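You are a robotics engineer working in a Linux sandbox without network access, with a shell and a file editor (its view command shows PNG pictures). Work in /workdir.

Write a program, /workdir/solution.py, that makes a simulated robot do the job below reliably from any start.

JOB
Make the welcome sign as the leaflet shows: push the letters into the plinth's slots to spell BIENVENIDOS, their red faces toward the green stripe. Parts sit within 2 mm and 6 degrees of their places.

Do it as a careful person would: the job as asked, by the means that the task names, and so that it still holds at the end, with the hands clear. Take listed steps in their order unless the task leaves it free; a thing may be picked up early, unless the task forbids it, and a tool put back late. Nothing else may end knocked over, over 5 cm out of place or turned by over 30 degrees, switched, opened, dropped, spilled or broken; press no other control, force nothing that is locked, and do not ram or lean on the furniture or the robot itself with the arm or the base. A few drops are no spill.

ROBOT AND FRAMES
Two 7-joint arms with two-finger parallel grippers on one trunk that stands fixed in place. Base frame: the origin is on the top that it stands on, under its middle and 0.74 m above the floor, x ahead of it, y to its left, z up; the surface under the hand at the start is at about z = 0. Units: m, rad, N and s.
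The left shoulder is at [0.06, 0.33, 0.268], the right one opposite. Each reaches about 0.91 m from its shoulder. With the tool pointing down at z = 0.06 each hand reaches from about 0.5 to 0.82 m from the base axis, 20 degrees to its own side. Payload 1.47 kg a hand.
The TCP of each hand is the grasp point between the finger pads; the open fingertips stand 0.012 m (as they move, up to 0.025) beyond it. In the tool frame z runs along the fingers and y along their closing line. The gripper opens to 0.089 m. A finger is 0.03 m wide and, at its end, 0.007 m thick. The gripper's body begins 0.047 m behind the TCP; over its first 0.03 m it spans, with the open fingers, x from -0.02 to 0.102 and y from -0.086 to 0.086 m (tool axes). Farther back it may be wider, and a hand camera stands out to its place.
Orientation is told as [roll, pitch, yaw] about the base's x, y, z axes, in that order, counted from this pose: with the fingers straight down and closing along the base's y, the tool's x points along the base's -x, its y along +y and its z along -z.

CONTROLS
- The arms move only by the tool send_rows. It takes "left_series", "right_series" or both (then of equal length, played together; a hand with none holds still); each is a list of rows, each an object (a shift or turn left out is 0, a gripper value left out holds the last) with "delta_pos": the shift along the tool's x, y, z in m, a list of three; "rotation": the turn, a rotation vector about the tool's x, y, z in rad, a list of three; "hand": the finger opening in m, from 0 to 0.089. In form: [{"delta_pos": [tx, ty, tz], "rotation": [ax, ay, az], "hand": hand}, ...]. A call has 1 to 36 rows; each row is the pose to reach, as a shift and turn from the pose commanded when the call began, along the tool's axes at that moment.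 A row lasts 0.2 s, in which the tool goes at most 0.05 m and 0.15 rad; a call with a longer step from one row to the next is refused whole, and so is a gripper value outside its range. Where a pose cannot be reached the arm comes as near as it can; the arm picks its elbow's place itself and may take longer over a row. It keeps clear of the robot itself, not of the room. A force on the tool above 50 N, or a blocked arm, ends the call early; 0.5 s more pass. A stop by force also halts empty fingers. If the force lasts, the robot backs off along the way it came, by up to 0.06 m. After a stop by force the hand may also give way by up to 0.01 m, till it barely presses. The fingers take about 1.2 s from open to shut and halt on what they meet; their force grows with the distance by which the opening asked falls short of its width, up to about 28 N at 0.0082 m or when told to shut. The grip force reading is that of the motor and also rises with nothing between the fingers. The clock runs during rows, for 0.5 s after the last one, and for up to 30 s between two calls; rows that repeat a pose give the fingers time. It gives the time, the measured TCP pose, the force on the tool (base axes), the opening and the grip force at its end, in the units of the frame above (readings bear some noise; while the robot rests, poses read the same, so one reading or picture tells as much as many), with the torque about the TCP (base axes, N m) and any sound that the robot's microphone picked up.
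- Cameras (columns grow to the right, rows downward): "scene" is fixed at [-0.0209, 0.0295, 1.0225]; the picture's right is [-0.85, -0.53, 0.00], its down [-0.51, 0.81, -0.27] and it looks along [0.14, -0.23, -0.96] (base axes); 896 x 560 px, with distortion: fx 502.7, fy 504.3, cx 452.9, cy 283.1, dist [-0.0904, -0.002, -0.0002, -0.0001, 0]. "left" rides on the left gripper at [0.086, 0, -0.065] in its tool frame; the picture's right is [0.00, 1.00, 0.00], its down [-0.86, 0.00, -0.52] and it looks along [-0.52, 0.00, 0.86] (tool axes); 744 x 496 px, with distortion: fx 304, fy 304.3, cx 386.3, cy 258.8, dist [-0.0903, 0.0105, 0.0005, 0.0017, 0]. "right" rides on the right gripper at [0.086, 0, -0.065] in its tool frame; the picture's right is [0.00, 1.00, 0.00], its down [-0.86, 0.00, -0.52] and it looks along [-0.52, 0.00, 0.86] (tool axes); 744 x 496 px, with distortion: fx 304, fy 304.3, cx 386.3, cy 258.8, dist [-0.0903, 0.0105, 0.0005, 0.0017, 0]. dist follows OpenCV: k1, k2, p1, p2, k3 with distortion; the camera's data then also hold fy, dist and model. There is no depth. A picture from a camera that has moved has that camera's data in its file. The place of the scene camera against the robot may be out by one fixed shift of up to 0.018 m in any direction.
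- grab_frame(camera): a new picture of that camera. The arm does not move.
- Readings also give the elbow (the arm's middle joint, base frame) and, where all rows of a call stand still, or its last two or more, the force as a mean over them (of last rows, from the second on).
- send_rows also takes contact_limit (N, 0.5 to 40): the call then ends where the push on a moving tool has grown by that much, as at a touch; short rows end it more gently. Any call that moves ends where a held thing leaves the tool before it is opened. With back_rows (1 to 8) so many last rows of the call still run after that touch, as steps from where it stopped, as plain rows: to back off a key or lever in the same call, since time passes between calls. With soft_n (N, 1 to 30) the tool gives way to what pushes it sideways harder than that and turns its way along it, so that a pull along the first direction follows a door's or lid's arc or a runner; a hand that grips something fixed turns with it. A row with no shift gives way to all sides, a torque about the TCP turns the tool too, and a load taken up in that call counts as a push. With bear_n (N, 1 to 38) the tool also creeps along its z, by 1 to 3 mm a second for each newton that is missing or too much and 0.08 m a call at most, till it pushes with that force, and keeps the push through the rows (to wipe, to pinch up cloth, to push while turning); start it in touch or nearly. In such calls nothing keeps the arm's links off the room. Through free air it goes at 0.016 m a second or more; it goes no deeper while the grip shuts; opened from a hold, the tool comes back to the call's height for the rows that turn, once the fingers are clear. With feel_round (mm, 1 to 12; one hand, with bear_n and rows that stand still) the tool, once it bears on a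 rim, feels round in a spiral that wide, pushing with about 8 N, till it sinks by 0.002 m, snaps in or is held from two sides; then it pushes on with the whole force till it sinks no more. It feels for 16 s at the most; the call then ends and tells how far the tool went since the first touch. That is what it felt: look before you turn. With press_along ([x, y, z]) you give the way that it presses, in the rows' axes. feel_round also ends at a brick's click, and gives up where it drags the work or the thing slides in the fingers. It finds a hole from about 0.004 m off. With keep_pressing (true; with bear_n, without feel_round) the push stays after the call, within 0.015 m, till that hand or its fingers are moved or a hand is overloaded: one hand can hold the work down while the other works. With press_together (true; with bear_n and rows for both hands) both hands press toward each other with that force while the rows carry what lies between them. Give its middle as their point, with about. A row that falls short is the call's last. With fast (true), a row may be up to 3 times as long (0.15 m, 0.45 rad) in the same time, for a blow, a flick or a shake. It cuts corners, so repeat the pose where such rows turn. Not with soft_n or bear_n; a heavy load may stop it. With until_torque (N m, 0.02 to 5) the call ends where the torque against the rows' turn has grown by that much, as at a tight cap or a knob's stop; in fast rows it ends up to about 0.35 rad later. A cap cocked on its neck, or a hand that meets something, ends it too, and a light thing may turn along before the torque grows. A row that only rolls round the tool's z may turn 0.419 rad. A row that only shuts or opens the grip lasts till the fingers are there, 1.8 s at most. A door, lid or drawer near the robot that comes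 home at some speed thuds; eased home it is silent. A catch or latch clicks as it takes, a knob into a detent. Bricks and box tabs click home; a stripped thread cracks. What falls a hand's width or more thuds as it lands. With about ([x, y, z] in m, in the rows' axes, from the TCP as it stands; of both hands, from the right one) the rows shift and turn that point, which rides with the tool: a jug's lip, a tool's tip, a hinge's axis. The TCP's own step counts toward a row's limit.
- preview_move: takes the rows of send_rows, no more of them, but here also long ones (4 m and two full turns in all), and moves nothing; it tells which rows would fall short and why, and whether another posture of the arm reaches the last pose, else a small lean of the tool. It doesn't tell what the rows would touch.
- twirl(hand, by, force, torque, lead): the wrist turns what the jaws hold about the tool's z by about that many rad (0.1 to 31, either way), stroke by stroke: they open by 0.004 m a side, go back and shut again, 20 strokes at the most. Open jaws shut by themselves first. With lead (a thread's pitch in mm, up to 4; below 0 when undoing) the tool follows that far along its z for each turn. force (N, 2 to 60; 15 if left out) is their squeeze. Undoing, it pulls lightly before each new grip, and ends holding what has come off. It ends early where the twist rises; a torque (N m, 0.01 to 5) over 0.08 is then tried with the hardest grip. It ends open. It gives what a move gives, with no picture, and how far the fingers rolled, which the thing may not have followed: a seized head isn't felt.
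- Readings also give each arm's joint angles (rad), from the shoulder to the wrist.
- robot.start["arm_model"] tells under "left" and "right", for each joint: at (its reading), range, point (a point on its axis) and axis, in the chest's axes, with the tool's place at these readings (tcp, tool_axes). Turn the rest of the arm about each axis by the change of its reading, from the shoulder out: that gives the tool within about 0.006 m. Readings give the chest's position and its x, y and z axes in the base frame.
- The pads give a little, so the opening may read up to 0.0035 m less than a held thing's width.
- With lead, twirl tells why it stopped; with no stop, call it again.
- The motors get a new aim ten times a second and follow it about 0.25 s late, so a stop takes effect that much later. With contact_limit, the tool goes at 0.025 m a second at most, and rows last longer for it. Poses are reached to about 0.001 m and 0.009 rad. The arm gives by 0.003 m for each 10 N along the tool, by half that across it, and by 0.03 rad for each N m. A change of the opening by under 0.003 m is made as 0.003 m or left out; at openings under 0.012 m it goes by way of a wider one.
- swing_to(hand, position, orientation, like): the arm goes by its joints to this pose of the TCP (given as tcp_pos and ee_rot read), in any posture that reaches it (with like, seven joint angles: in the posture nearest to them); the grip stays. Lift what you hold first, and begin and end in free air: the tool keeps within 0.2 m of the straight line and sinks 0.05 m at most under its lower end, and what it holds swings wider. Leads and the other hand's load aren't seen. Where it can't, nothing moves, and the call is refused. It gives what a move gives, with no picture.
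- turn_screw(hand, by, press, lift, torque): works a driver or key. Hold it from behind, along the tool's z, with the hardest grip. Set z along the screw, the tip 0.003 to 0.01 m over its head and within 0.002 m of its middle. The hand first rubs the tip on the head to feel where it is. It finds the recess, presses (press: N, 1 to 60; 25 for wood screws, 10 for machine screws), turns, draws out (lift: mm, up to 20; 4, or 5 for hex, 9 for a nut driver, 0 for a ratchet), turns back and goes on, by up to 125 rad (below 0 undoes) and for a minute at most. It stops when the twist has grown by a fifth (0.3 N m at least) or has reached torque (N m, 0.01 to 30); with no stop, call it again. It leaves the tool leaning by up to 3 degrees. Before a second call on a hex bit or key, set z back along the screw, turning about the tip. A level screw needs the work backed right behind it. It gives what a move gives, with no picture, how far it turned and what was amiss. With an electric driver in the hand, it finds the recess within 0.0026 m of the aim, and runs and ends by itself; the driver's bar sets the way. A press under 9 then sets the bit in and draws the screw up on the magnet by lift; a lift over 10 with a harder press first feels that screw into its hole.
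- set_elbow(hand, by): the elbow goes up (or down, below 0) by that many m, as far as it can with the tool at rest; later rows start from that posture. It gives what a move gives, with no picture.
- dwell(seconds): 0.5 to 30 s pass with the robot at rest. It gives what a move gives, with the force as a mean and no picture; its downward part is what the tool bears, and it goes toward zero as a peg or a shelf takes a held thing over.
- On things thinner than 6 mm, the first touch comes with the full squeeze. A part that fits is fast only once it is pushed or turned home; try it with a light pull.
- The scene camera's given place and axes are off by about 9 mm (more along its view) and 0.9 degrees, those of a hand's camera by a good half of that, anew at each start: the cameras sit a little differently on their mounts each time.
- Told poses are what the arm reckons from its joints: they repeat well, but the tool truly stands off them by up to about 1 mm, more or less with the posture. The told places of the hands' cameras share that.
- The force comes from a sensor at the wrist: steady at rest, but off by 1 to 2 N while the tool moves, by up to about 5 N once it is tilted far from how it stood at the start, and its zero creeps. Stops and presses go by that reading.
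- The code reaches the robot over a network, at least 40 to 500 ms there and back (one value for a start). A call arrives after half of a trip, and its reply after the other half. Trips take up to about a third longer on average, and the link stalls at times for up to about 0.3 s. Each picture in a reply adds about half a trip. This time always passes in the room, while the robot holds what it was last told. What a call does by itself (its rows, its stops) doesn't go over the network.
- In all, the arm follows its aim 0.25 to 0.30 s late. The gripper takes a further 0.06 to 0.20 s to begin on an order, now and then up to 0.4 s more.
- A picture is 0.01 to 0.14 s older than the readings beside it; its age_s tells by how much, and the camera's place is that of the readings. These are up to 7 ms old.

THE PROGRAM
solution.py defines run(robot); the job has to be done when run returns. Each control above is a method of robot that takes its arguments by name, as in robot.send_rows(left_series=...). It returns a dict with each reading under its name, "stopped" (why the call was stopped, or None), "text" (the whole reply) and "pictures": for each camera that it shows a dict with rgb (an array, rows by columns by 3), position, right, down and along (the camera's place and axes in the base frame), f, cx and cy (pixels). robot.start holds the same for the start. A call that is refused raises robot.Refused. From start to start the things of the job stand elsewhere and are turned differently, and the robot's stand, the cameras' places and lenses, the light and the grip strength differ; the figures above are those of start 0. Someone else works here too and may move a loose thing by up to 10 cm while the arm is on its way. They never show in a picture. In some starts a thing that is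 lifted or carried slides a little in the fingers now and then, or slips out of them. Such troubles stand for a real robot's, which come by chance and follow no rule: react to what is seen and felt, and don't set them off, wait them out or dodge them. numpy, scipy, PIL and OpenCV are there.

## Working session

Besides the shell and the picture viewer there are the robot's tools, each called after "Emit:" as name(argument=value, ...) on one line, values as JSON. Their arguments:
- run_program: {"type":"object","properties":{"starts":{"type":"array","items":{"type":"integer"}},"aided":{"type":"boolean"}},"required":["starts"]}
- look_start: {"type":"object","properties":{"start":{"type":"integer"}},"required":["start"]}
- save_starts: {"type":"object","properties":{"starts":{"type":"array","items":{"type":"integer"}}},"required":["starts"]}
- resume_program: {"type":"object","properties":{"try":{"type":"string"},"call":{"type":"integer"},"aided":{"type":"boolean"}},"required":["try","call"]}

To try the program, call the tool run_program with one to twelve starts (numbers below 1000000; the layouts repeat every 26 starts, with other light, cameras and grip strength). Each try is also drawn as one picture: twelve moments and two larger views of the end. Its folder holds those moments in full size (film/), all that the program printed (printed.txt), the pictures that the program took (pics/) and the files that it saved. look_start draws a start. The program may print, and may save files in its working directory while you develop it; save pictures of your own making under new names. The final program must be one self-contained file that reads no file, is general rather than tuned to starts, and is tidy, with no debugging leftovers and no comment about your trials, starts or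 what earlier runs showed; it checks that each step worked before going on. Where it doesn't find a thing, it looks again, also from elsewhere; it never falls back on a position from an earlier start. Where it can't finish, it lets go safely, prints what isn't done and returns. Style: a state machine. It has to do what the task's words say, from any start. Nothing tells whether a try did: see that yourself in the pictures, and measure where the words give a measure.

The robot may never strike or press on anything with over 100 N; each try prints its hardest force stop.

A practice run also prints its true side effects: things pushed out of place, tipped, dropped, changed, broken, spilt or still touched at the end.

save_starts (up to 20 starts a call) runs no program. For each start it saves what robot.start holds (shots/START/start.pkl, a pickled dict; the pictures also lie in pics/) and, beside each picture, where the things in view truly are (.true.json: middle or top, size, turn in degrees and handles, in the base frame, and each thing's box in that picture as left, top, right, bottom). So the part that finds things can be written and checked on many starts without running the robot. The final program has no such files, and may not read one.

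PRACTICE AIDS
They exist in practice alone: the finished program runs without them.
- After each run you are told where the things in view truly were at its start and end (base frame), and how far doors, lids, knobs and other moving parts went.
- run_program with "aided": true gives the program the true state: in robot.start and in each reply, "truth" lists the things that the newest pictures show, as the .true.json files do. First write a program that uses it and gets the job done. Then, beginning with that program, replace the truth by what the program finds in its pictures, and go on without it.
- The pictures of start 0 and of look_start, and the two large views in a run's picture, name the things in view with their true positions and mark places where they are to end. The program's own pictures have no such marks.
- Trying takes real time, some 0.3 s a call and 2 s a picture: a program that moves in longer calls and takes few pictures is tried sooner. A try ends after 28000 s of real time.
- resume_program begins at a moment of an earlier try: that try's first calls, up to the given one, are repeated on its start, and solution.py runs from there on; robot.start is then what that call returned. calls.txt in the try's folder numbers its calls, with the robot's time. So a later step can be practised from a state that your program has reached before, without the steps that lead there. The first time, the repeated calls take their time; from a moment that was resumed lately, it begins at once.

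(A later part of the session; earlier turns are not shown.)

```bash
cd /workdir; cat dev/src/h_job.py
```

```text
# ---------------------------------------------------------------------------------------------
# The job
# ---------------------------------------------------------------------------------------------

ASIDE = 0.022                   # the plinth's top is plain this far from the slots
HOME_WITHIN = 0.0012
NEARLY_HOME = 0.004             # so deep in its slot, a letter stands by itself
SLOT_TRIES = np.array([(0, 0), (0, 0), (1.3, 0), (-1.3, 0), (0, 0.9), (0, -0.9)]) / 1000
MOST_SETBACKS = 40
MOST_FUMBLES = 3                # with one grip; then the letter is put down and taken afresh

# Where the hands look for the plinth and the racks: the hand and the middle of its view along the bench.
LOOKOUTS = (("left", 0.15), ("right", -0.5), ("right", -0.2), ("left", -0.1), ("left", 0.3), ("right", -0.65))
SEARCH_SPOTS = lattice((0.12, 0.32), np.arange(-0.6, 0.4, 0.22), [0]).reshape(-1, 3)


class State(Enum):
    WITHDRAW = auto()
    FIND_PLINTH = auto()
    CALIBRATE = auto()
    TAKE_STOCK = auto()
    CHOOSE = auto()
    PICK = auto()
    CARRY = auto()
    APPROACH = auto()
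    GAUGE = auto()
    INSERT = auto()
    RELEASE = auto()
    PRESS = auto()
    RECOVER = auto()
    FIND_LEAFLET = auto()
    SEARCH = auto()
    GATHER = auto()
    HAND_OVER = auto()
    LAY_DOWN = auto()
    INSPECT = auto()
    GIVE_UP = auto()
    FINISH = auto()
    DONE = auto()


AFTER_SETBACK = {State.GIVE_UP: State.FINISH, State.FINISH: State.DONE}


def lookout_views(y):
    return [view((x, y, 0), 0, np.radians(25), distance) for x in (0.17, 0.22, 0.27) for distance in (0.33, 0.29)]


class SignMaker:
    """The state machine.  Each state is a method of the same name that returns the next state."""

    def __init__(self, robot):
        self.cell = Cell(robot)
        self.space = self.cell.space
        self.arm = self.cell.arms["left"]       # the arm at work
        self.plinth = None
        self.calibrated = set()
        self.racks = []
        self.stock = []                         # the letters that stand in the racks
        self.empty = list(range(len(WORD)))     # the slots still to be filled, in their order
        self.vouched = set()                    # the slots whose letters were found home from close by
        self.letter = None                      # the letter that is being fetched or held
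        self.hold = None                        # its pose in the tool's frame while it is held
        self.loose = False                      # whether it has come to lie somewhere on the bench
        self.posture = None                     # the posture in which it is to be picked
        self.setbacks = 0
        self.fumbles = 0                        # the setbacks since a letter was last gripped or put home

    def run(self):
        state = State.WITHDRAW
        while state is not State.DONE:
            if self.setbacks > MOST_SETBACKS and state not in (State.GIVE_UP, State.FINISH):
                state = State.GIVE_UP
            self.space.variety = 0.003 * min(self.fumbles, 3)
            try:
                NOTE("==", state.name)
                state = getattr(self, state.name.lower())()
            except Setback as setback:
                self.note_setback(f"{state.name}: {setback}")
                state = AFTER_SETBACK.get(state, State.RECOVER)

    # ----- Helpers -----

    def note_setback(self, what):
        print(what)
        self.setbacks += 1
        self.fumbles += 1

    def engage(self, hand):
        """Gives the bench to one arm."""
        self.arm = self.cell.arms[hand]
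        self.arm.other.park()
        return self.arm

    def slot(self):
        """The pose of the next letter when it is home."""
        return seat(self.plinth, SLOT_X[self.empty[0]])

    def beside_slot(self, height, hold=None):
        """The tool's pose with the letter this high over its slot, and off it on the side away from the robot."""
        place = self.slot() @ pose((0, ASIDE * np.sign(self.plinth[0, 1]), height))
        return place @ inverse(self.hold if hold is None else hold)

    def putting_postures(self, hand, hold):
        aside, home = self.beside_slot(TAB_LENGTH, hold), self.slot() @ inverse(hold)
        return self.space.working_postures(hand, (hovering(aside), aside, home, hovering(home)), PARKED)

    def holds_letter(self):
        return self.arm.gap > THICKNESS - 0.004

    def placed(self):
        """The letters that are home, by their slots."""
        return {slot: Letter(GLYPHS[name], seat(self.plinth, SLOT_X[slot]))
                for slot, name in enumerate(WORD) if slot not in self.empty}

    def boxes(self, leaflet=True):
        """What is known to stand on the bench."""
        letters = [letter_box(*letter) for letter in self.stock + list(self.placed().values())]
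        return fixture_boxes(self.plinth, self.racks) + letters + [easel_box(self.space.easel)] * leaflet

    def take(self, hold, place):
        """Notes that the working hand has gripped the letter at this place, about as intended."""
        self.hold = slipped(hold, slide_between(hold, inverse(self.arm.tool) @ place))
        self.loose, self.fumbles = False, 0

    def let_go(self):
        """Notes that the letter is no longer held and has to be looked for under the hand."""
        self.letter = self.letter._replace(place=self.arm.tool @ self.hold)
        self.hold, self.loose = None, True

    def note_home(self):
        """Notes that the letter stands in its slot, and returns the slot's number."""
        self.loose, self.fumbles = False, 0
        return self.empty.pop(0)

    def part_hands(self):
        """Takes the idle hand away from a hand-over."""
        idle = self.arm.other
        if apart(idle.tool, self.arm.tool)[0] < STAND_OFF:
            idle.grip(max(idle.gap + 0.016, OPENING))
            idle.go(backed(idle.aim, STAND_OFF))
            idle.grip(OPENING)
        idle.park()

    def note_plinth(self, plinth):
        self.plinth = plinth
        corners = apply(plinth, [(*corner, 0) for corner in rectangle(0, 0, PLINTH_LENGTH, PLINTH_WIDTH)])
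        self.space.far_side = max(self.space.far_side, corners[:, 0].max())

    # ----- Survey -----

    def withdraw(self):
        """Half shuts the hands, and brings one that is over the leaflet up and back toward its shoulder."""
        for arm in self.cell.arms.values():
            arm.grip(OPENING)
            too_far = arm.tool[0, 3] - 0.3
            if too_far > 0:
                arm.go(raised(arm.aim, max(0.36 - arm.aim[2, 3], 0)))
                homeward = (link_frames(arm.hand, arm.joints)[0, 0, :3, 3] - arm.aim[:3, 3]) * (1, 1, 0)
                arm.go(shifted(arm.aim, homeward * too_far / -homeward[0] - 0.03 * UP))
        return State.FIND_PLINTH

    def find_plinth(self):
        """Looks along the bench for the plinth; with a letter in a hand, by that hand's camera alone."""
        for hand, y in LOOKOUTS:
            arm = self.engage(hand) if self.hold is None else self.arm
            picture = arm.look_from(lookout_views(y))
            found = picture and guess_plinth([picture], self.empty)
            if found is not None:
                self.note_plinth(found)
                return State.CALIBRATE if self.hold is None else State.CARRY
        raise Setback("the plinth is not to be seen")

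    def calibrate(self):
        """Finds how each hand's camera truly sits, by looking at the plinth from several sides."""
        for hand in ("right", "left"):
            if hand in self.calibrated:
                continue
            arm, pictures = self.engage(hand), []
            nearer = np.sign(self.plinth[1, 0]) * (0.09 if hand == "left" else 0.02)
            spots = apply(self.plinth, [(nearer + x, 0, 0) for x in np.linspace(-0.06, 0.06, 4)])
            for heading in np.radians((0, 90, 180, -90)):
                spots = spots[::-1]
                picture = len(pictures) < 3 and arm.look_from(view(spot, heading) for spot in spots)
                if picture:
                    pictures.append(picture)
            result = len(pictures) > 1 and calibrate(pictures, arm.gap, self.empty)
            if not result:
                raise Setback(f"the {hand} camera's pictures of the plinth do not agree")
            arm.mount, self.plinth = result
            NOTE("mount", arm.mount[:3, 3], turn_of(arm.mount), self.plinth[:2, 3])
            self.calibrated.add(hand)
        return State.TAKE_STOCK

    def take_stock(self):
        """Finds the racks and reads their letters: from the robot's side, and if some are missing from the far side."""
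        wanted = [WORD[slot] for slot in self.empty]
        for far_side in (False, True):
            readings = []
            for hand, y in LOOKOUTS:
                picture = self.engage(hand).look_from(lookout_views(y))
                for rack in guess_racks(picture) if picture else ():
                    if all(apart(rack, reading.place)[0] > 0.06 for reading in readings):
                        readings += self.read_rack(rack, picture, far_side)
                self.stock = spell(readings, wanted)
                if len(self.stock) == len(wanted):
                    return State.CHOOSE
        self.note_setback("Not all letters are to be seen in the racks.")
        return State.CHOOSE

    def read_rack(self, rack, first_picture, far_side):
        """The readings of a rack's slots from closer by; none if it is no rack with letters."""
        if rack[0, 1] < 0:
            rack = rack @ HALF_TURN
        heading = np.arctan2(rack[1, 1], rack[0, 1])
        middle = rack[:3, 3] + LETTER_HEIGHT / 2 * UP
        pictures = [first_picture]
        for turn, slant, back in ((0, 35, 0), (0, 45, 0.03)) + ((np.pi, 35, 0),) * far_side:
            pictures.append(self.arm.look_from(
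                view(middle - back * rack[:3, 1], heading + turn + aside, np.radians(slant - less), distance)
                for less in (0, 7, 14) for aside in (0, -0.3, 0.3) for distance in (0.23, 0.26)))
        pictures = [picture for picture in pictures if picture]
        rack = fit_rack(pictures, rack, 0.01) if len(pictures) > 1 else None
        if rack is None:
            return []
        readings = [read_slot(pictures, seat(rack, x, y)) for x, y in RACK_SLOTS]
        NOTE("rack", rack[:2, 3], *["%s %.2f %.2f" % (list(GLYPHS)[r.likeness.argmax()], r.likeness.max(), np.diff(np.sort(r.likeness))[-1]) for r in readings])
        if max(reading.likeness.max() for reading in readings) < LEGIBLE:
            return []
        self.racks = [known for known in self.racks if apart(known, rack)[0] > 0.1] + [rack]
        return readings

    # ----- One letter -----

    def choose(self):
        """Settles on the next letter, the arm and the posture that suit both its rack and its slot."""
        if not self.empty:
            return State.INSPECT
        glyph = GLYPHS[WORD[self.empty[0]]]
        letters = [letter for letter in self.stock if letter.glyph is glyph]
        if not letters:
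            self.letter, self.loose = Letter(glyph, self.slot()), True
            return State.FIND_LEAFLET
        hold, options = usual_hold(glyph), []
        for letter in letters:
            grasp = letter.place @ inverse(hold)
            for arm in self.cell.arms.values():
                picks, pick_room = self.space.working_postures(arm.hand, (hovering(grasp), grasp), PARKED)
                puts, put_room = self.putting_postures(arm.hand, hold)
                if len(picks) and len(puts):
                    onward = (self.space.merit(put_room) - detour(picks[:, None], puts)).max(axis=1)
                    merit = self.space.merit(pick_room) + onward - detour(picks, arm.joints) / 2
                    options.append((merit.max(), letter, arm.hand, picks[merit.argmax()]))
        if not options:
            self.stock = [letter for letter in self.stock if letter is not letters[0]]
            self.letter, self.loose = letters[0], True
            raise Setback(f"no arm can bring the {glyph.name} to its slot in one go")
        _, self.letter, hand, self.posture = max(options, key=lambda option: option[0])
        NOTE("choose", self.letter.glyph.name, hand, [(o[2], round(float(o[0]), 3)) for o in options])
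        self.engage(hand)
        return State.PICK

    def pick(self):
        arm, (glyph, place) = self.arm, self.letter
        arm.travel(self.posture)
        rack = min(self.racks, key=lambda known: apart(known, place)[0])
        seen = fit_rack([arm.look()], rack, 0.0015)
        if seen is not None:
            place = seen @ inverse(rack) @ place
        elif not self.fumbles:
            raise Setback("the rack is not where it was")
        hold = usual_hold(glyph)
        grasp = place @ inverse(hold)
        arm.go(raised(grasp, 0.04))
        arm.go(grasp, 0.01, contact_limit=8)
        arm.grip(0.0)
        if not self.holds_letter():
            raise Setback(f"the {glyph.name} is not in the fingers")
        self.stock = [letter for letter in self.stock if letter is not self.letter]
        self.take(hold, place)
        arm.go(raised(grasp, 0.02), 0.005)
        arm.go(hovering(grasp))
        return State.CARRY

    def carry(self):
        arm = self.arm
        joints = arm.best_of(*self.putting_postures(arm.hand, self.hold))
        if joints is None:
            raise Setback(f"the {arm.hand} arm does not reach the slot")
        arm.travel(joints)
        return State.APPROACH

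    def plinth_picture(self):
        """A picture from where the hand is, by which the plinth's pose is made exact; None if it is not there."""
        picture = self.arm.look()
        seen = fit_plinth(picture, self.plinth, self.empty)
        if seen is None:
            self.note_setback("The plinth is not where it was.")
            self.arm.rise(HOVER_HEIGHT)
            return None
        self.plinth = seen
        return picture

    def approach(self):
        """Looks from over the plinth where it is and how far the letter has sagged, and goes down beside the slot."""
        self.arm.go(self.beside_slot(0.09), contact_limit=8)
        picture = self.plinth_picture()
        if picture is None:
            return State.FIND_PLINTH
        sag = slide_between(self.hold, estimate_hold(picture, self.hold, self.letter.glyph))[1]
        NOTE("spread", np.round(outline_spread(picture, self.hold, self.letter.glyph) * 125, 1), "sag", round(sag * 1000, 1))
        if not self.arm.reach(self.beside_slot(TAB_LENGTH + 0.005 + max(sag, 0)), contact_limit=4):
            self.arm.go(raised(self.arm.aim, 0.005))
        return State.GAUGE

    def gauge(self):
        """Rests the tab on the plinth beside the slot, to feel and see how the letter sits in the fingers."""
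        arm, glyph = self.arm, self.letter.glyph
        if arm.reach(self.beside_slot(TAB_LENGTH - 0.008), 0.001, contact_limit=3) or not self.holds_letter():
            raise Setback("the tab did not touch the plinth")
< truncated lines 321-337 >
...de if need be, and pushes the letter home."""
        arm = self.arm
        for offset in SLOT_TRIES:
            home = self.slot() @ pose((*offset, 0)) @ inverse(self.hold)
            arm.go(raised(home, TAB_LENGTH + 0.008))
            arm.reach(raised(home, -0.002), 0.002, contact_limit=5)
            NOTE("short", round(self.shortfall() * 1000, 1), apply(inverse(self.slot()) @ arm.tool @ self.hold, (0, 0, -0.012))[:2] * 1000)
            if self.shortfall() < TAB_LENGTH - 0.001:
                arm.bear(10, soft_n=2)
            if self.shortfall() < TAB_LENGTH - 0.003:
                break
        for force in (15, 20):
            if HOME_WITHIN < self.shortfall() < TAB_LENGTH - 0.003:
                arm.bear(force, soft_n=2)
        NOTE("seated", round(self.shortfall() * 1000, 1), apply(inverse(self.slot()) @ arm.tool @ self.hold, (0, 0, -0.006))[:2] * 1000)
        if not -2 * HOME_WITHIN < self.shortfall() < NEARLY_HOME or not self.holds_letter():
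            raise Setback(f"the {self.letter.glyph.name} does not go home")
        return State.RELEASE

    def release(self):
        is_home = self.shortfall() < HOME_WITHIN
        self.arm.grip(OPENING)
        self.let_go()
        if is_home:
            self.note_home()
        self.arm.rise(HOVER_HEIGHT)
        return State.CHOOSE if is_home else State.PRESS

    def press(self):
        """Presses on the top of a letter that may not be quite home, and feels how high it stands."""
        arm, glyph = self.arm, self.letter.glyph
        home = raised(self.slot() @ inverse(usual_hold(glyph)), LETTER_HEIGHT - GRIP_HEIGHT + fingertip(0))
        arm.grip(0.0)
        arm.go(raised(home, 0.012), contact_limit=8)
        arm.reach(raised(home, -0.003), 0.001, contact_limit=4)
        arm.bear(12)
        NOTE("pressed", (arm.tool[2, 3] - home[2, 3]) * 1000)
        if abs(arm.tool[2, 3] - home[2, 3]) > HOME_WITHIN:
            raise Setback(f"the {glyph.name} does not stand home")
        self.note_home()
        arm.rise(HOVER_HEIGHT)
        arm.grip(OPENING)
        return State.CHOOSE

    # ----- After a setback -----

    def clear_hands(self):
        """Brings the hands up and apart, wherever a step has left them."""
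        arm = self.arm
        if self.hold is not None and not self.holds_letter():
            self.let_go()
        if self.hold is None:
            arm.grip(min(max(arm.gap + 0.006, OPENING), WIDEST))
        self.part_hands()
        arm.rise(HOVER_HEIGHT)

    def recover(self):
        """Goes on from what the working hand holds."""
        self.clear_hands()
        if self.hold is not None:
            hopeful = is_usual(self.hold, self.letter.glyph) and self.fumbles < MOST_FUMBLES
            return State.CARRY if hopeful else State.LAY_DOWN
        self.arm.grip(OPENING)
        if self.loose:
            return State.FIND_LEAFLET
        return State.FIND_PLINTH if self.empty else State.INSPECT

    def find_leaflet(self):
        """Finds where the leaflet truly stands, so that the hands may search and work beside it."""
        if self.space.leaflet is None:
            ahead = np.array([self.space.far_side + 0.17, self.plinth[1, 3], 0.15])
            evidences = []
            for heading in np.radians((30, 0, -30))[::1 if self.arm.tool[1, 3] < ahead[1] else -1]:
                picture = self.arm.look_from(view(ahead, heading + aside, np.radians(slant), distance) for slant, aside, distance
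                                             in product((50, 40, 30), (0, -0.15, 0.15), (0.3, 0.34, 0.26)))
                if picture:
                    evidences.append(Evidence(picture, self.boxes(leaflet=False), OPENING))
            if len(evidences) > 1:
                self.space.leaflet = find_leaflet(evidences, pose((ahead[0] - 0.08, ahead[1], 0), -np.pi / 2 * UP))
        return State.SEARCH

    def look_around(self, spot, count, slant, distance):
        """The evidence of so many pictures of a spot, each from another side."""
        evidences = []
        for hand in (self.arm.hand, self.arm.other.hand):
            arm = self.engage(hand)
            heading = np.arctan2(-arm.tool[1, 0], -arm.tool[0, 0])
            for turn in np.arange(count) * 2 * np.pi / count:
                picture = arm.look_from(
                    view(spot, heading + turn + aside, slant + lean, distance + more) for more, lean, aside
                    in product((0, 0.05), (0, -0.2, 0.2), (0, -0.4, 0.4, -0.8, 0.8)))
                if picture:
                    evidences.append(Evidence(picture, self.boxes(), OPENING))
            if len(evidences) > 1:
                break
        return evidences

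    def search(self):
        """Looks for the loose letter where it was last known to be, then all over the bench."""
        glyph, last = self.letter.glyph, apply(self.letter.place, LETTER_MIDDLE) * (1, 1, 0)
        for spot in [last] + sorted(SEARCH_SPOTS, key=lambda other: np.linalg.norm(other - last)):
            evidences = self.look_around(spot, 2, CLEAR_SIGHT, 0.29)
            for likely in likely_spots(evidences, spot, 0.25):
                found = locate(evidences, glyph, likely, self.space.rng)
                NOTE("rough", likely, apply(found.place, LETTER_MIDDLE), found[1:])
                if found.votes < 40 or found.denied > 0.3:
                    continue
                middle = apply(found.place, LETTER_MIDDLE)
                closer = self.look_around(middle, 3, np.radians(30), 0.22)
                found = locate(closer + evidences, glyph, middle, self.space.rng)
                NOTE("close", len(closer), apply(found.place, LETTER_MIDDLE), found[1:], np.round(found.place[2, :3], 2))
                if found.votes > 100 and found.denied < 0.2:
                    self.letter = Letter(glyph, levelled(found.place))
                    distance, angle = apart(self.slot(), found.place)
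                    if distance > 0.002 or angle > np.radians(6):
                        return State.GATHER
                    self.vouched.add(self.note_home())
                    return State.CHOOSE
        print(f"The {glyph.name} is nowhere to be seen.")
        return State.GIVE_UP

    def plan_gathering(self):
        """The best grasp of the loose letter, with the arm, its posture and the state that follows."""
        glyph, place = self.letter
        puts = {hand: len(self.putting_postures(hand, usual_hold(glyph))[0]) > 0 for hand in HANDS}
        options = []
        for grasp in clear_grasps(glyph, place, self.boxes()):
            usual, passable = is_usual(grasp.hold, glyph), can_hand_over(grasp.hold, glyph)
            for arm in self.cell.arms.values():
                if usual and puts[arm.hand]:
                    bonus, onward = 0.02, State.CARRY
                elif passable and puts[arm.other.hand]:
                    bonus, onward = 0.01, State.HAND_OVER
                else:
                    bonus, onward = 0, State.LAY_DOWN
                options.append((grasp.worth + bonus + 0.001 * (arm is self.arm), grasp, arm, onward))
        for _, grasp, arm, onward in sorted(options, key=lambda option: -option[0]):
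            tool = place @ inverse(grasp.hold)
            near = shifted(tool, -0.03 * grasp.way)
            starts, clearances = self.space.working_postures(arm.hand, (hovering(near), near, tool), PARKED, WHOLE_HAND)
            joints = arm.best_of(starts, clearances - 0.003)
            if joints is not None:
                return grasp, arm, joints, onward
        self.setbacks += 10
        raise Setback(f"no hand can get at the {glyph.name}")

    def gather(self):
        """Picks the loose letter up, however it lies."""
        grasp, arm, joints, onward = self.plan_gathering()
        glyph, place = self.letter
        tool = place @ inverse(grasp.hold)
        near = shifted(tool, -0.03 * grasp.way)
        NOTE("gather", arm.hand, onward.name, grasp[1:], apply(inverse(grasp.hold), 0.024 * UP) * 1000, grasp.hold[2, :3])
        self.engage(arm.hand).travel(joints)
        arm.grip(grasp.opening)
        arm.go(near, contact_limit=8)
        arm.reach(tool, 0.004, contact_limit=4)
        if apart(arm.tool, tool)[0] > 0.004:
            raise Setback(f"the fingers do not get round the {glyph.name}")
        arm.grip(0.0)
        if abs(arm.gap - grasp.width) > 0.0045:
            raise Setback(f"the {glyph.name} is not in the fingers")
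        self.take(grasp.hold, place)
        arm.go(near, 0.006)
        arm.go(hovering(near))
        return onward

    def taking_postures(self, place, giver):
        """The idle arm's postures from which it can go in and take a letter from the giver's posture."""
        hand, tool = self.arm.other.hand, place @ inverse(usual_hold(self.letter.glyph))
        starts, clearances = self.space.working_postures(hand, (backed(tool, STAND_OFF), tool), None)
        return starts, np.minimum(clearances, self.space.clearance(hand, starts, giver)) if len(starts) else clearances

    def plan_meeting(self):
        """The posture in which the working arm holds the letter out to the other one; or None."""
        for place in meeting_places(self.arm.hand, self.hold):
            tool = place @ inverse(self.hold)
            starts, clearances = self.space.working_postures(self.arm.hand, (tool, backed(tool, STAND_OFF)), PARKED, 0)
            joints = self.arm.best_of(starts, clearances - 0.01)
            if joints is not None and (self.taking_postures(place, joints)[1] > 0.012).any():
                return joints
        return None

    def hand_over(self):
        """Holds the letter out by its foot, so that the other hand can take it the usual way."""
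        giver, taker, glyph = self.arm, self.arm.other, self.letter.glyph
        joints = self.plan_meeting()
        if joints is None:
            raise Setback("the hands cannot meet")
        giver.travel(joints)
        evidence = Evidence(giver.look(), self.boxes(), giver.gap)
        expected = np.tile(giver.tool @ self.hold, (12, 1, 1))
        found = settle([evidence], glyph, expected, HELD_STAGES, self.space.rng, giver.tool[:3, 1])
        NOTE("held", found[1:], (inverse(giver.tool @ self.hold) @ found.place)[:3, 3] * 1000, np.degrees(turn_of(inverse(giver.tool @ self.hold) @ found.place)), apply(found.place, LETTER_MIDDLE))
        if found.denied > 0.15 or not can_hand_over(inverse(giver.tool) @ found.place, glyph):
            raise Setback(f"the {glyph.name} sits badly in the fingers")
        self.hold, hold = inverse(giver.tool) @ found.place, usual_hold(glyph)
        joints = taker.best_of(*self.taking_postures(found.place, giver.joints))
        if joints is None:
            raise Setback("the hands cannot meet")
        tool = found.place @ inverse(hold)
        taker.travel(joints)
        taker.go(backed(tool, 0.05))
        taker.go(tool, 0.008, contact_limit=5)
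        taker.grip(0.0)
        if abs(taker.gap - THICKNESS) > 0.003:
            raise Setback(f"the {taker.hand} hand did not get the {glyph.name}")
        self.arm = taker
        self.take(hold, found.place)
        self.part_hands()
        return State.CARRY

    def set_down(self):
        """Lays the held letter on a free part of the bench."""
        arm, options = self.arm, []
        for tool in laying_tools(self.letter.glyph, self.hold, arm.gap, self.boxes()):
            way = (hovering(tool), tool, backed(tool, 0.05), hovering(backed(tool, 0.05)))
            starts, clearances = self.space.working_postures(arm.hand, way, PARKED, WHOLE_HAND)
            if (clearances > 0.006).any():
                merit = arm.merit(starts, clearances - 0.006) - 0.0002 * len(options)
                options.append((merit.max(), tool, starts[merit.argmax()]))
        if not options:
            raise Setback("there is no free place on the bench")
        _, tool, joints = max(options, key=lambda option: option[0])
        arm.travel(joints)
        arm.go(raised(tool, 0.035))
        arm.reach(raised(tool, -0.008), 0.003, contact_limit=3)
        arm.go(raised(arm.aim, 0.001))
        arm.grip(min(arm.gap + 0.016, WIDEST))
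        self.let_go()
        arm.go(backed(arm.aim, 0.05), 0.01)
        arm.rise(HOVER_HEIGHT)
        arm.grip(OPENING)

    def lay_down(self):
        """Puts down a letter that is held the wrong way, to pick it up afresh."""
        self.note_setback(f"The {self.letter.glyph.name} has to be put down and gripped afresh.")
        self.set_down()
        return State.FIND_LEAFLET

    # ----- The end -----

    def face_picture(self, place):
        """A picture of the red side of a place on the plinth, with the plinth's pose in it; or None."""
        heading = np.arctan2(place[1, 1], place[0, 1])
        views = [view(apply(place, LETTER_MIDDLE), heading + aside, np.radians(slant), distance) for aside, slant, distance
                 in product((0, -0.4, 0.4), (45, 38, 30), (0.23, 0.2, 0.26))]
        for hand in (self.arm.hand, self.arm.other.hand):
            picture = self.engage(hand).look_from(views)
            if picture:
                seen = fit_plinth(picture, self.plinth, self.empty)
                return picture, guess_plinth([picture], self.empty) if seen is None else seen
        return None, None

    def inspect(self):
        """Looks at the red side of the sign.  A letter that does not seem to be home is searched for like a lost one."""
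        doubtful = [slot for slot in range(len(WORD)) if slot not in self.vouched]
        for slot in sorted(doubtful, key=lambda other: abs(SLOT_X[other])):
            if slot not in doubtful:
                continue
            picture, plinth = self.face_picture(self.placed()[slot].place)
            if plinth is not None:
                self.note_plinth(plinth)
                doubtful = [other for other in doubtful if not stands_at(picture, *self.placed()[other])]
            if slot in doubtful:
                self.letter, self.loose = self.placed()[slot], True
                self.empty.append(slot)
                raise Setback(f"the {WORD[slot]} is not seen to be home")
        print("The sign is done.")
        return State.FINISH

    def give_up(self):
        """Tells what is not done, and puts down what the hand holds."""
        missing = ", ".join(f"the {WORD[slot]} in slot {slot + 1}" for slot in self.empty)
        print("Not done:", missing or "the last look at the sign")
        self.clear_hands()
        if self.hold is not None:
            self.set_down()
        return State.FINISH

    def finish(self):
        """Brings both hands clear."""
        if self.hold is not None:
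            self.arm.reach(raised(self.arm.aim, -self.arm.aim[2, 3]), 0.006, contact_limit=3)
            self.arm.grip(min(self.arm.gap + 0.016, WIDEST))
        self.arm.rise(HOVER_HEIGHT)
        for arm in (self.arm, self.arm.other):
            arm.park()
        return State.DONE


def run(robot):
    SignMaker(robot).run()
```

```bash
cd /workdir; sed -n 315,340p dev/src/h_job.py; cat dev/src/a_head.py dev/src/f5_grasps.py
```

```text
    def gauge(self):
        """Rests the tab on the plinth beside the slot, to feel and see how the letter sits in the fingers."""
        arm, glyph = self.arm, self.letter.glyph
        if arm.reach(self.beside_slot(TAB_LENGTH - 0.008), 0.001, contact_limit=3) or not self.holds_letter():
            raise Setback("the tab did not touch the plinth")
        picture = self.plinth_picture()
        if picture is None:
            return State.FIND_PLINTH
        NOTE("spread", np.round(outline_spread(picture, self.hold, glyph) * 125, 1))
        self.hold = estimate_hold(picture, self.hold, glyph, resting=True)
        NOTE("hold", slide_between(usual_hold(glyph), self.hold) * (1000, 1000, 57))
        if abs(slide_between(usual_hold(glyph), self.hold)[2]) > MOST_TILT:
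            raise Setback(f"the {glyph.name} has turned in the fingers")
        arm.go(self.beside_slot(TAB_LENGTH + 0.008))
        return State.INSERT

    def shortfall(self):
        """How far the held letter is above home."""
        return (self.arm.tool @ self.hold)[2, 3] - self.slot()[2, 3]

    def insert(self):
        """Lowers the tab into the slot, trying a little to each side if need be, and pushes the letter home."""
        arm = self.arm
        for offset in SLOT_TRIES:
            home = self.slot() @ pose((*offset, 0)) @ inverse(self.hold)
"""Builds the BIENVENIDOS sign: takes the letters from their racks and pushes them into the plinth.

Units are m, rad and N.  A pose is a 4 x 4 matrix in the robot's base frame.
"""
from collections import namedtuple
from enum import Enum, auto
from itertools import product

import cv2
import numpy as np
from scipy.optimize import least_squares, linear_sum_assignment
from scipy.sparse.csgraph import dijkstra
from scipy.spatial.transform import Rotation

HANDS = ("left", "right")
UP = np.array([0.0, 0.0, 1.0])


# ---------------------------------------------------------------------------------------------
# Poses
# ---------------------------------------------------------------------------------------------

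TOOL_DOWN = np.diag([-1.0, 1.0, -1.0])


def pose(shift=(0, 0, 0), turn=(0, 0, 0)):
    """The pose with this shift and this rotation vector."""
    result = np.eye(4)
    result[:3, :3] = cv2.Rodrigues(np.array(turn, float))[0]
    result[:3, 3] = shift
    return result


def tool_pose(position, angles):
    """The pose of a tool that is told as a position and roll, pitch and yaw."""
    result = pose(position)
    result[:3, :3] = Rotation.from_euler("xyz", angles).as_matrix() @ TOOL_DOWN
    return result


def shifted(frame, shift):
    return pose(shift) @ frame


def raised(frame, height):
    return shifted(frame, height * UP)


def inverse(frame):
    return np.linalg.inv(frame)


def apply(frame, points):
    return np.asarray(points, float) @ frame[:3, :3].T + frame[:3, 3]


def turn_of(frame):
    return Rotation.from_matrix(frame[:3, :3]).as_rotvec()


def apart(first, second):
    """The distance and the angle between two poses."""
    step = inverse(first) @ second
    return np.linalg.norm(step[:3, 3]), np.linalg.norm(turn_of(step))


def unit(vectors):
    return vectors / (np.linalg.norm(vectors, axis=-1, keepdims=True) + 1e-12)


def dot(first, second):
    return np.einsum("...i,...i->...", first, second)


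def lattice(*axes):
    """All combinations of the values along each axis, as an array of points."""
    return np.stack(np.meshgrid(*axes, indexing="ij"), axis=-1)


def wrap(angle):
    return (angle + np.pi) % (2 * np.pi) - np.pi


# ---------------------------------------------------------------------------------------------
# Gripping a loose letter, handing it over and laying it down
# ---------------------------------------------------------------------------------------------

WIDEST = 0.089
STAND_OFF = 0.12                # how far a hand stands back from a hand-over
LEAST_ROOM = 0.0037
MOST_LEAN = np.radians(48)

# The letter's pose in the tool's frame, the finger opening before and in the grip, the way in, and how good it is.
Grasp = namedtuple("Grasp", "hold opening width way worth")


def hull_points(boxes):
    """Points on the faces of some boxes."""
    points = []
    for frame, half, _ in boxes:
        grid = lattice(*(np.linspace(-1, 1, int(size / 0.005) + 2) for size in half))
        points.append(apply(frame, grid[abs(grid).max(axis=-1) == 1] * half))
    return np.vstack(points)


def frame_with(origin, y, z):
    result = pose(origin)
    result[:3, :3] = np.column_stack((np.cross(y, z), y, z))
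    return result


def pinches(glyph):
    """Where a letter can be pinched: the axis, the middle and the width, in its own frame."""
    shoulders = glyph.loops[0][glyph.loops[0][:, 1] > 0.04, 0]
    return ([(0, 0.003 * UP, 2 * glyph.half_width), (0, 0.052 * UP, np.ptp(shoulders)),
             (2, LETTER_MIDDLE, LETTER_HEIGHT + TAB_LENGTH)]
            + [(1, height * UP, THICKNESS) for height in (0.008, 0.03, 0.053)])


def pinching_tools(place, axis, middle, width):
    """Poses of the tool that pinch a letter there from above, each with how firm its bite is."""
    closing, middle, tip = place[:3, axis], apply(place, middle), fingertip(width)
    down = unit(closing * closing[2] - UP)
    shifts, depths = (-0.011, -0.006, 0, 0.006, 0.011), (0.002, 0.0035, 0.007, 0.014)
    for sense, lean, shift, depth in product((1, -1), np.radians(np.arange(-45, 46, 15)), shifts, depths):
        tool = frame_with(middle, sense * closing, down) @ pose(turn=(0, lean, 0)) @ pose((shift, 0, -tip))
        tool = shifted(tool, down * (depth + shift * np.sin(lean) - FINGER_WIDTH / 2 * abs(np.sin(lean))))
        x, _, z = apply(inverse(tool), middle)
        bite = min(FINGER_WIDTH / 2 - abs(x), tip - z)
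        if bite > 0.0005:
            yield tool, 0.8 * min(bite, 0.006) - 0.1 * abs(x)


def clear_grasps(glyph, place, boxes):
    """The grasps of a loose letter with which the gripper misses the bench and the boxes."""
    usual = place @ inverse(usual_hold(glyph))
    groups = [(width, pinching_tools(place, axis, middle, width)) for axis, middle, width in pinches(glyph)]
    groups.append((THICKNESS, [(usual @ pose((-ahead, 0, 0)), 0.008 - ahead / 4) for ahead in (0, 0.004)]))
    boxes = [near for near in boxes if box_distance(apply(place, LETTER_MIDDLE), [near]) < 0.2]
    for width, tools in groups:
        openings = [min(width + 2 * play, WIDEST) for play in (0.006, 0.003)]
        shut, *opened = (hull_points(gripper_boxes(np.eye(4), gap)) for gap in [width] + openings)

        def room(tool, points):
            points = apply(raised(tool, 0.003), points)
            return points[:, 2].min() if points[:, 2].min() < LEAST_ROOM else box_distance(points, boxes).min()

        for tool, firmness in tools:
            hold, lean = inverse(tool) @ place, np.arccos(np.clip(-tool[2, 2], -1, 1))
            too_deep = apply(hold, glyph.corners)[:, 2].min() < -0.028
            if lean > MOST_LEAN or too_deep or room(tool, shut) < LEAST_ROOM:
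                continue
            for opening, points in zip(openings, opened):
                spare = room(tool, points)
                if spare > LEAST_ROOM:
                    worth = firmness + (opening - width) / 4 + min(spare, 0.008) / 2 - 0.004 * lean
                    yield Grasp(hold, opening, width, unit(tool[:3, 1] * tool[2, 1] - UP), worth)
                    break


def is_usual(hold, glyph):
    """Whether a letter that is held so can go into the plinth."""
    off = usual_hold(glyph) @ inverse(hold)
    return abs(off[0, 3]) < 0.0055 and abs(off[2, 3]) < 0.016 and np.linalg.norm(turn_of(off)) < MOST_TILT


def can_hand_over(hold, glyph):
    """Whether the hand's camera sees a face of a letter that is held so, and the other hand can take it as usual."""
    eye = apply(inverse(hold), CAMERA_ON_TOOL) - LETTER_MIDDLE
    if abs(hold[1, 0]) < 0.95 or abs(unit(eye)[1]) < 0.4 or apply(inverse(hold), 0.024 * UP)[2] > 0.02:
        return False
    giver = gripper_boxes(inverse(hold), 2 * glyph.half_width)
    taker = hull_points(gripper_boxes(inverse(usual_hold(glyph)), OPENING))
    return box_distance(taker, giver).min() > 0.004 and box_distance(taker, giver[-3:]).min() > 0.025


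def meeting_places(giver, hold):
    """Poses of a held letter between the arms, at which each hand leans toward it from its own side."""
    giving, taking = hold[2, :3], -UP
    own = frame_with((0, 0, 0), unit(giving - taking), unit(giving + taking))
    toward = frame_with((0, 0, 0), (0, 1 if giver == "right" else -1, 0), -UP)
    for height, pitch, yaw, x in product((0.22, 0.27), (0, -0.35), (0, 0.4, -0.4), (0.25, 0.21, 0.29)):
        yield pose((x, 0, height), (0, pitch, yaw)) @ toward @ inverse(own)


def laying_tools(glyph, hold, width, boxes):
    """Poses of the tool that set a held letter on a free part of the bench.

    One that is held from its top is stood on its tab, any other laid as flat as the hand can lean.
    """
    pointing = hold[2, :3]
    rest = -UP if pointing[2] < -0.7 else np.array([0, np.copysign(1, pointing[1]), 0])
    turn = unit(np.cross(pointing, rest)) * min(np.arccos(min(pointing @ rest, 1)), np.pi / 4)
    down = apply(pose(turn=turn), pointing)
    tool = inverse(frame_with((0, 0, 0), unit(np.cross(down, (1, 0.1, 0.1))), -down)) @ inverse(hold)
    letter = apply(tool @ hold, glyph.corners)
    points = np.vstack((letter, hull_points(gripper_boxes(tool, min(width + 0.016, WIDEST)))))
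    centring = pose(-np.append(letter.mean(axis=0)[:2], points[:, 2].min()))
    spots = lattice(np.arange(0.15, 0.39, 0.02), np.arange(-0.24, 0.27, 0.02), [0]).reshape(-1, 3)
    free = np.minimum(box_distance(spots, boxes), 0.085) - 0.1 * np.linalg.norm(spots - (0.27, 0, 0), axis=1)
    for spot, yaw in product(spots[np.argsort(-free)[:24:3]], np.radians(np.arange(0, 360, 45))):
        placing = pose(spot, yaw * UP) @ centring
        if box_distance(apply(placing, points), boxes).min() > 0.012:
            yield placing @ tool
```

```bash
cd /workdir; cat dev/src/c_plan.py dev/src/g_arm.py
```

```text
# ---------------------------------------------------------------------------------------------
# Planning
# ---------------------------------------------------------------------------------------------

ROBOT_MARGIN = 0.02             # what the arm's controller keeps between parts of the robot
AMPLE = 0.022                   # more clearance than this is no better
WORK_HEIGHT = 0.1               # letters on the plinth stand no higher
HOVER_HEIGHT = 0.19             # of the TCP: a held letter passes over the standing ones
LEAFLET_WIDTH, LEAFLET_LENGTH, LEAFLET_SLOPE = 0.42, 0.31, np.radians(60)
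REACH_AHEAD = 0.55              # the arms stay within the bench's depth ...
REACH_ASIDE = 0.73              # ... and this far to either side


# The leaflet's easel: the pose of the middle of its foot, with x along it and y away from the robot.
Easel = namedtuple("Easel", "foot half_width")


class Space:
    """What the arms have to keep clear of.

    The work lies below WORK_HEIGHT.  Until the leaflet has been found, room is left for it all along
    the far side of the work, and outside of the left shoulder for whatever else stands on the bench.
    """

    def __init__(self):
        self.far_side = 0.26
        self.leaflet = None
        self.rng = np.random.default_rng(0)
        self.variety = 0.0          # above zero, the choice between postures is partly left to chance

    @property
    def easel(self):
        return self.leaflet or Easel(pose((self.far_side + 0.015, 0, 0), -np.pi / 2 * UP), 2.0)

    def room_clearance(self, points):
        x, y, z = np.moveaxis(points, -1, 0)
        foot, half_width = self.easel
        along, behind, _ = np.moveaxis(apply(inverse(foot), points), -1, 0)
        sin, cos = np.sin(LEAFLET_SLOPE), np.cos(LEAFLET_SLOPE)
        easel = np.maximum.reduce((z * cos - behind * sin, z - LEAFLET_LENGTH * sin, abs(along) - half_width))
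        neighbours = np.maximum(0.42 - y, z - 0.2)
        return np.minimum.reduce((z - WORK_HEIGHT, easel, neighbours, REACH_AHEAD - x, REACH_ASIDE - abs(y)))

    def clearance(self, hand, joints, other=None, lowered=0):
        """The least clearance of each posture.

        other is the other arm's posture, or None to count its column alone.  lowered tells how many
        of the hand's capsules may be down among the parts.
        """
        joints = np.reshape(joints, (-1, 7))
        a, b = capsule_ends(link_frames(hand, joints))
        i, j = OWN_PAIRS
        own = segment_distance(a[:, i], b[:, i], a[:, j], b[:, j]) - CAPSULE_RADIUS[i] - CAPSULE_RADIUS[j]
        c, d = capsule_ends(link_frames(other_hand(hand), np.zeros(7) if other is None else other))
        fixed = np.column_stack((c[0], d[0], CAPSULE_RADIUS))
        if other is None:
            fixed = np.vstack((fixed[:2], fixed[1] + (0, 0, 0.1, 0, 0, 0, 0.014)))
        fixed = np.vstack((fixed, MAST))
        a, b, radius = a[:, MOVING], b[:, MOVING], CAPSULE_RADIUS[MOVING]
        robot = segment_distance(a[:, :, None], b[:, :, None], fixed[:, :3], fixed[:, 3:6]) - fixed[:, 6]
        robot = np.minimum(own.min(axis=1), (robot.min(axis=2) - radius).min(axis=1)) - ROBOT_MARGIN
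        room = np.minimum(self.room_clearance(a), self.room_clearance(b)) - radius
        if lowered:
            room = room[:, :-lowered] + 0.01
        joint_ends = 0.12 * np.minimum(joints - JOINT_LOW, JOINT_HIGH - joints).min(axis=1)
        return np.minimum.reduce((robot, room.min(axis=1), joint_ends))

    def merit(self, clearances):
        return np.minimum(clearances, AMPLE) + self.rng.normal(0, self.variety, len(clearances))

    def working_postures(self, hand, way, other, lowered=FINGERS):
        """The postures from which the tool can go straight from pose to pose of a way, and their clearances."""
        firsts = lasts = postures(hand, way[0])
        clearances = self.clearance(hand, firsts, other, lowered) if len(firsts) else np.zeros(0)
        for tool in way[1:]:
            firsts, lasts, clearances = (column[clearances > 0] for column in (firsts, lasts, clearances))
            if not len(firsts):
                break
            reached = follow(hand, lasts, tool)
            missed = np.linalg.norm(link_frames(hand, reached)[:, TOOL, :3, 3] - tool[:3, 3], axis=1)
            for joints in ((lasts + reached) / 2, reached):
                clearances = np.minimum(clearances, self.clearance(hand, joints, other, lowered))
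            clearances[(missed > 0.001) | (abs(reached - lasts).max(axis=1) > 0.9)] = 0
            lasts = reached
        return firsts[clearances > 0], clearances[clearances > 0]

    def swings(self, hand, starts, ends, other, samples):
        """The least clearance and the cost of each straight way in joint space from starts to ends.

        A way is cheap if the joints turn little and the tool stays low, upright and over the bench.
        """
        starts, ends = np.broadcast_arrays(np.reshape(starts, (-1, 7)), np.reshape(ends, (-1, 7)))
        shares = np.linspace(0, 1, samples + 2)
        joints = starts[:, None] + shares[:, None] * (ends - starts)[:, None]
        tools = link_frames(hand, joints)[:, TOOL].reshape(len(starts), -1, 4, 4)
        tips = tools[..., :3, 3]
        first, last = tips[:, :1], tips[:, -1:]
        stray = segment_distance(tips, tips + 1e-6, first, last + 1e-6).max(axis=1)
        sink = np.minimum(first, last)[:, 0, 2] - tips[..., 2].min(axis=1)
        clearances = np.minimum(0.18 - stray, 0.06 - sink * 1.5)
        usable = clearances > 0
        if usable.any():
            inner = self.clearance(hand, joints[usable, 1:-1], other).reshape(-1, samples)
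            clearances[usable] = np.minimum(clearances[usable], inner.min(axis=1))
        x, y, z = np.moveaxis(tips, -1, 0)
        astray = sum(np.maximum(beyond, 0) for beyond in (z - 0.2, 0.13 - x, x - self.far_side, abs(y) - 0.55))
        spans = abs(ends - starts)
        effort = 0.5 + spans.max(axis=1) + 0.1 * spans.sum(axis=1)
        return clearances, effort * (1 + (12 * astray + 2 * (1 + tools[..., 2, 2])).mean(axis=1))

    def route(self, hand, start, goal, other):
        """The postures to swing through from start to goal, the goal included; or None."""
        wanted = min(0.016, *(self.clearance(hand, (start, goal), other) - 0.004))
        (clearance,), (cost,) = self.swings(hand, start, goal, other, 30)
        if clearance > wanted and cost < 3 + abs(goal - start).max():
            return [goal]
        for count in (70, 140, 280):
            nodes = np.vstack((start, goal, self.via_postures(hand, start, goal, other, count)))
            i, j = np.triu_indices(len(nodes), 1)
            tried = (abs(nodes[i] - nodes[j]).max(axis=1) < 2.4) | (i < 2)
            i, j = i[tried], j[tried]
            graph = np.zeros((len(nodes), len(nodes)))
            for part in np.array_split(np.arange(len(i)), len(i) // 500 + 1):
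                clearances, costs = self.swings(hand, nodes[i[part]], nodes[j[part]], other, 3)
                graph[i[part], j[part]] = costs * (clearances > wanted)
            while True:
                onward = dijkstra(graph, directed=False, indices=1, return_predecessors=True)[1]
                if onward[0] < 0:
                    break
                way = [0]
                while way[-1] != 1:
                    way.append(onward[way[-1]])
                way = np.array(way)
                blocked = self.swings(hand, nodes[way[:-1]], nodes[way[1:]], other, 24)[0] <= wanted
                if not blocked.any():
                    return list(nodes[way[1:]])
                graph[way[:-1][blocked], way[1:][blocked]] = graph[way[1:][blocked], way[:-1][blocked]] = 0
        return None

    def via_postures(self, hand, start, goal, other, count):
        """Clear postures from about the way between two others, most of them low and upright."""
        rng, draws = self.rng, count * 40
        shares = np.clip(rng.uniform(-0.2, 1.2, (draws, 1)) + rng.normal(0, 0.2, (draws, 7)), 0, 1)
        spread = rng.uniform(0.1, 0.2 + count / 250, (draws, 1))
        vias = start + shares * (goal - start) + rng.normal(0, spread, shares.shape)
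        low = vias[:count * 10]
        tools = link_frames(hand, low)[:, TOOL]
        righting = np.cross(tools[:, :3, 2], -UP) * rng.uniform(0.7, 1.1, (len(low), 1))
        tools[:, :3, :3] = Rotation.from_rotvec(righting).as_matrix() @ tools[:, :3, :3]
        tools[:, 0, 3] = np.clip(tools[:, 0, 3], 0.15, self.far_side + 0.02)
        tools[:, 2, 3] = rng.uniform(0.195, 0.26, len(low))
        groups = []
        for group, share in ((follow(hand, low, tools, 3), 0.6), (vias[count * 10:], 0.4)):
            group = np.clip(group, JOINT_LOW + 0.2, JOINT_HIGH - 0.2)
            group = group[link_frames(hand, group)[:, TOOL, 2, 2] < 0][:count * 8]
            groups.append(group[self.clearance(hand, group, other) > 0.02][:int(count * share)])
        return np.vstack(groups)


def hovering(tool):
    return raised(tool, HOVER_HEIGHT - tool[2, 3])


def backed(tool, distance):
    return tool @ pose(-distance * UP)


def detour(first, second):
    """How much clearance it is worth to be spared the way between two postures."""
    spans = abs(first - second)
    wrist_flips = first[..., 5] * second[..., 5] < 0
    return 0.002 * spans.max(axis=-1) + 0.0006 * spans.sum(axis=-1) + 0.006 * wrist_flips


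def other_hand(hand):
    return HANDS[1 - HANDS.index(hand)]


# ---------------------------------------------------------------------------------------------
# Moving the arms
# ---------------------------------------------------------------------------------------------

ROW_SHIFT, ROW_TURN, MOST_ROWS = 0.03, 0.12, 36
PARKED = np.array([-2.3, -0.1, 0, 2.0, 0, 1.25, 0.8])       # swung back, out of the other arm's way
CAMERA_ON_TOOL = np.array([0.086, 0, -0.065])
CLEAR_SIGHT = np.radians(15)    # the hand's camera sees past the fingers at this angle to them


class Setback(Exception):
    """A step did not work."""


def view(target, heading, slant=CLEAR_SIGHT, distance=0.25):
    """The tool's pose from which its camera sees the target, looking along heading at slant from straight down."""
    tool = tool_pose((0, 0, 0), (0, CLEAR_SIGHT - slant, heading))
    sight = np.array([np.sin(slant) * np.cos(heading), np.sin(slant) * np.sin(heading), -np.cos(slant)])
    return shifted(tool, target - distance * sight - apply(tool, CAMERA_ON_TOOL))


class Cell:
    """The robot with its newest readings, its two arms and the space they share."""

    def __init__(self, robot):
        self.robot = robot
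        self.readings = dict(robot.start)
        self.space = Space()
        self.arms = {hand: Arm(self, hand) for hand in HANDS}

    def call(self, control, **arguments):
        try:
            reply = getattr(self.robot, control)(**arguments)
        except self.robot.Refused as refusal:
            raise Setback(f"{control} was refused: {refusal}") from None
        self.readings.update(reply)
        return reply


class Arm:
    def __init__(self, cell, hand):
        self.cell = cell
        self.hand = hand
        self.mount = None           # the camera's pose in the tool's frame
        self.aim = self.tool        # the pose last commanded
        self.perch = self.tool      # where the last swing ended, in free air

    def reading(self, name):
        return np.array(self.cell.readings[f"{self.hand}_{name}"], float)

    @property
    def tool(self):
        return tool_pose(self.reading("tcp_pos"), self.reading("ee_rot"))

    @property
    def joints(self):
        return self.reading("joint angles")

    @property
    def gap(self):
        return float(self.reading("finger_gap"))

    @property
    def other(self):
        return self.cell.arms[other_hand(self.hand)]

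    def look(self):
        """A picture, taken when the arm has come to rest."""
        self.cell.call("dwell", seconds=0.5)
        data = self.cell.call("grab_frame", camera=self.hand)["pictures"][self.hand]
        if self.mount is None:
            self.mount = inverse(self.tool) @ told_camera(data)
        return Picture(data, self.tool, self.mount)

    def send(self, rows, **options):
        return self.cell.call("send_rows", **{f"{self.hand}_series": rows}, **options)

    def reach(self, target, step=ROW_SHIFT, **options):
        """Moves the tool straight toward a pose.  Returns whether it got there."""
        move = inverse(self.aim) @ target
        shift, turn = move[:3, 3], turn_of(move)
        count = int(np.clip(np.ceil(max(np.linalg.norm(shift) / step, np.linalg.norm(turn) / ROW_TURN)), 1, MOST_ROWS))
        reply = self.send([{"delta_pos": (shift * k / count).tolist(), "rotation": (turn * k / count).tolist()}
                           for k in range(1, count + 1)], **options)
        distance, angle = apart(self.tool, target)
        arrived = not reply["stopped"] and distance < 0.004 and angle < 0.04
        self.aim = target if arrived else self.tool
        return arrived

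    def go(self, target, step=ROW_SHIFT, **options):
        """Moves the tool straight to a pose."""
        if not self.reach(target, step, **options):
            raise Setback(f"the {self.hand} hand was stopped short")

    def rise(self, height):
        """Lifts the tool to about this height: straight up, or else back to where it came down from."""
        self.reach(raised(self.aim, max(height - self.aim[2, 3], 0)))
        if self.tool[2, 3] < height - 0.02 and not self.reach(self.perch, contact_limit=8):
            raise Setback(f"the {self.hand} hand does not come up")
        self.aim = self.tool

    def bear(self, force, **options):
        self.send([{}] * 6, bear_n=force, **options)
        self.aim = self.tool

    def grip(self, opening):
        self.send([{"hand": opening}])

    def swing(self, joints, splits=2):
        """Swings to a posture; in halves, and at last by rows, where the controller finds no way."""
        target = tool_at(self.hand, joints)
        angles = Rotation.from_matrix(target[:3, :3] @ TOOL_DOWN).as_euler("xyz")
        try:
            reply = self.cell.call("swing_to", hand=self.hand, position=target[:3, 3].tolist(),
                                   orientation=angles.tolist(), like=joints.tolist())
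        except Setback:
            if splits:
                self.swing((self.joints + joints) / 2, splits - 1)
                self.swing(joints, splits - 1)
            else:
                self.go(target)
            return
        if reply["stopped"] or apart(self.tool, target)[0] > 0.005:
            self.aim = self.tool
            raise Setback(f"the {self.hand} arm was stopped on its way")
        self.aim = self.perch = target

    def travel(self, joints):
        """Swings to a posture by a clear way."""
        if abs(joints - self.joints).max() < 0.01:
            return
        route = self.cell.space.route(self.hand, self.joints, joints, self.other.joints)
        if route is None:
            raise Setback(f"the {self.hand} arm has no clear way")
        for via in route:
            self.swing(via)

    def park(self):
        if abs(self.joints - PARKED).max() > 0.3:
            self.travel(PARKED)

    def merit(self, candidates, clearances):
        """How good some postures are: far from everything and near to the present one."""
        return self.cell.space.merit(clearances) - detour(candidates, self.joints) - (clearances <= 0)

    def best_of(self, candidates, clearances):
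        """The best of some postures; None if none is clear."""
        return candidates[self.merit(candidates, clearances).argmax()] if (clearances > 0).any() else None

    def posture_for(self, tool, other):
        candidates = postures(self.hand, tool)
        candidates = candidates[abs(candidates[:, 2]) < 1.7]
        return self.best_of(candidates, self.cell.space.clearance(self.hand, candidates, other) - 0.004)

    def look_from(self, views):
        """A picture from the first of these poses that the arm can take; None if it can take none."""
        for tool in views:
            joints = self.posture_for(tool, self.other.joints)
            if joints is not None:
                self.travel(joints)
                return self.look()
        return None
```

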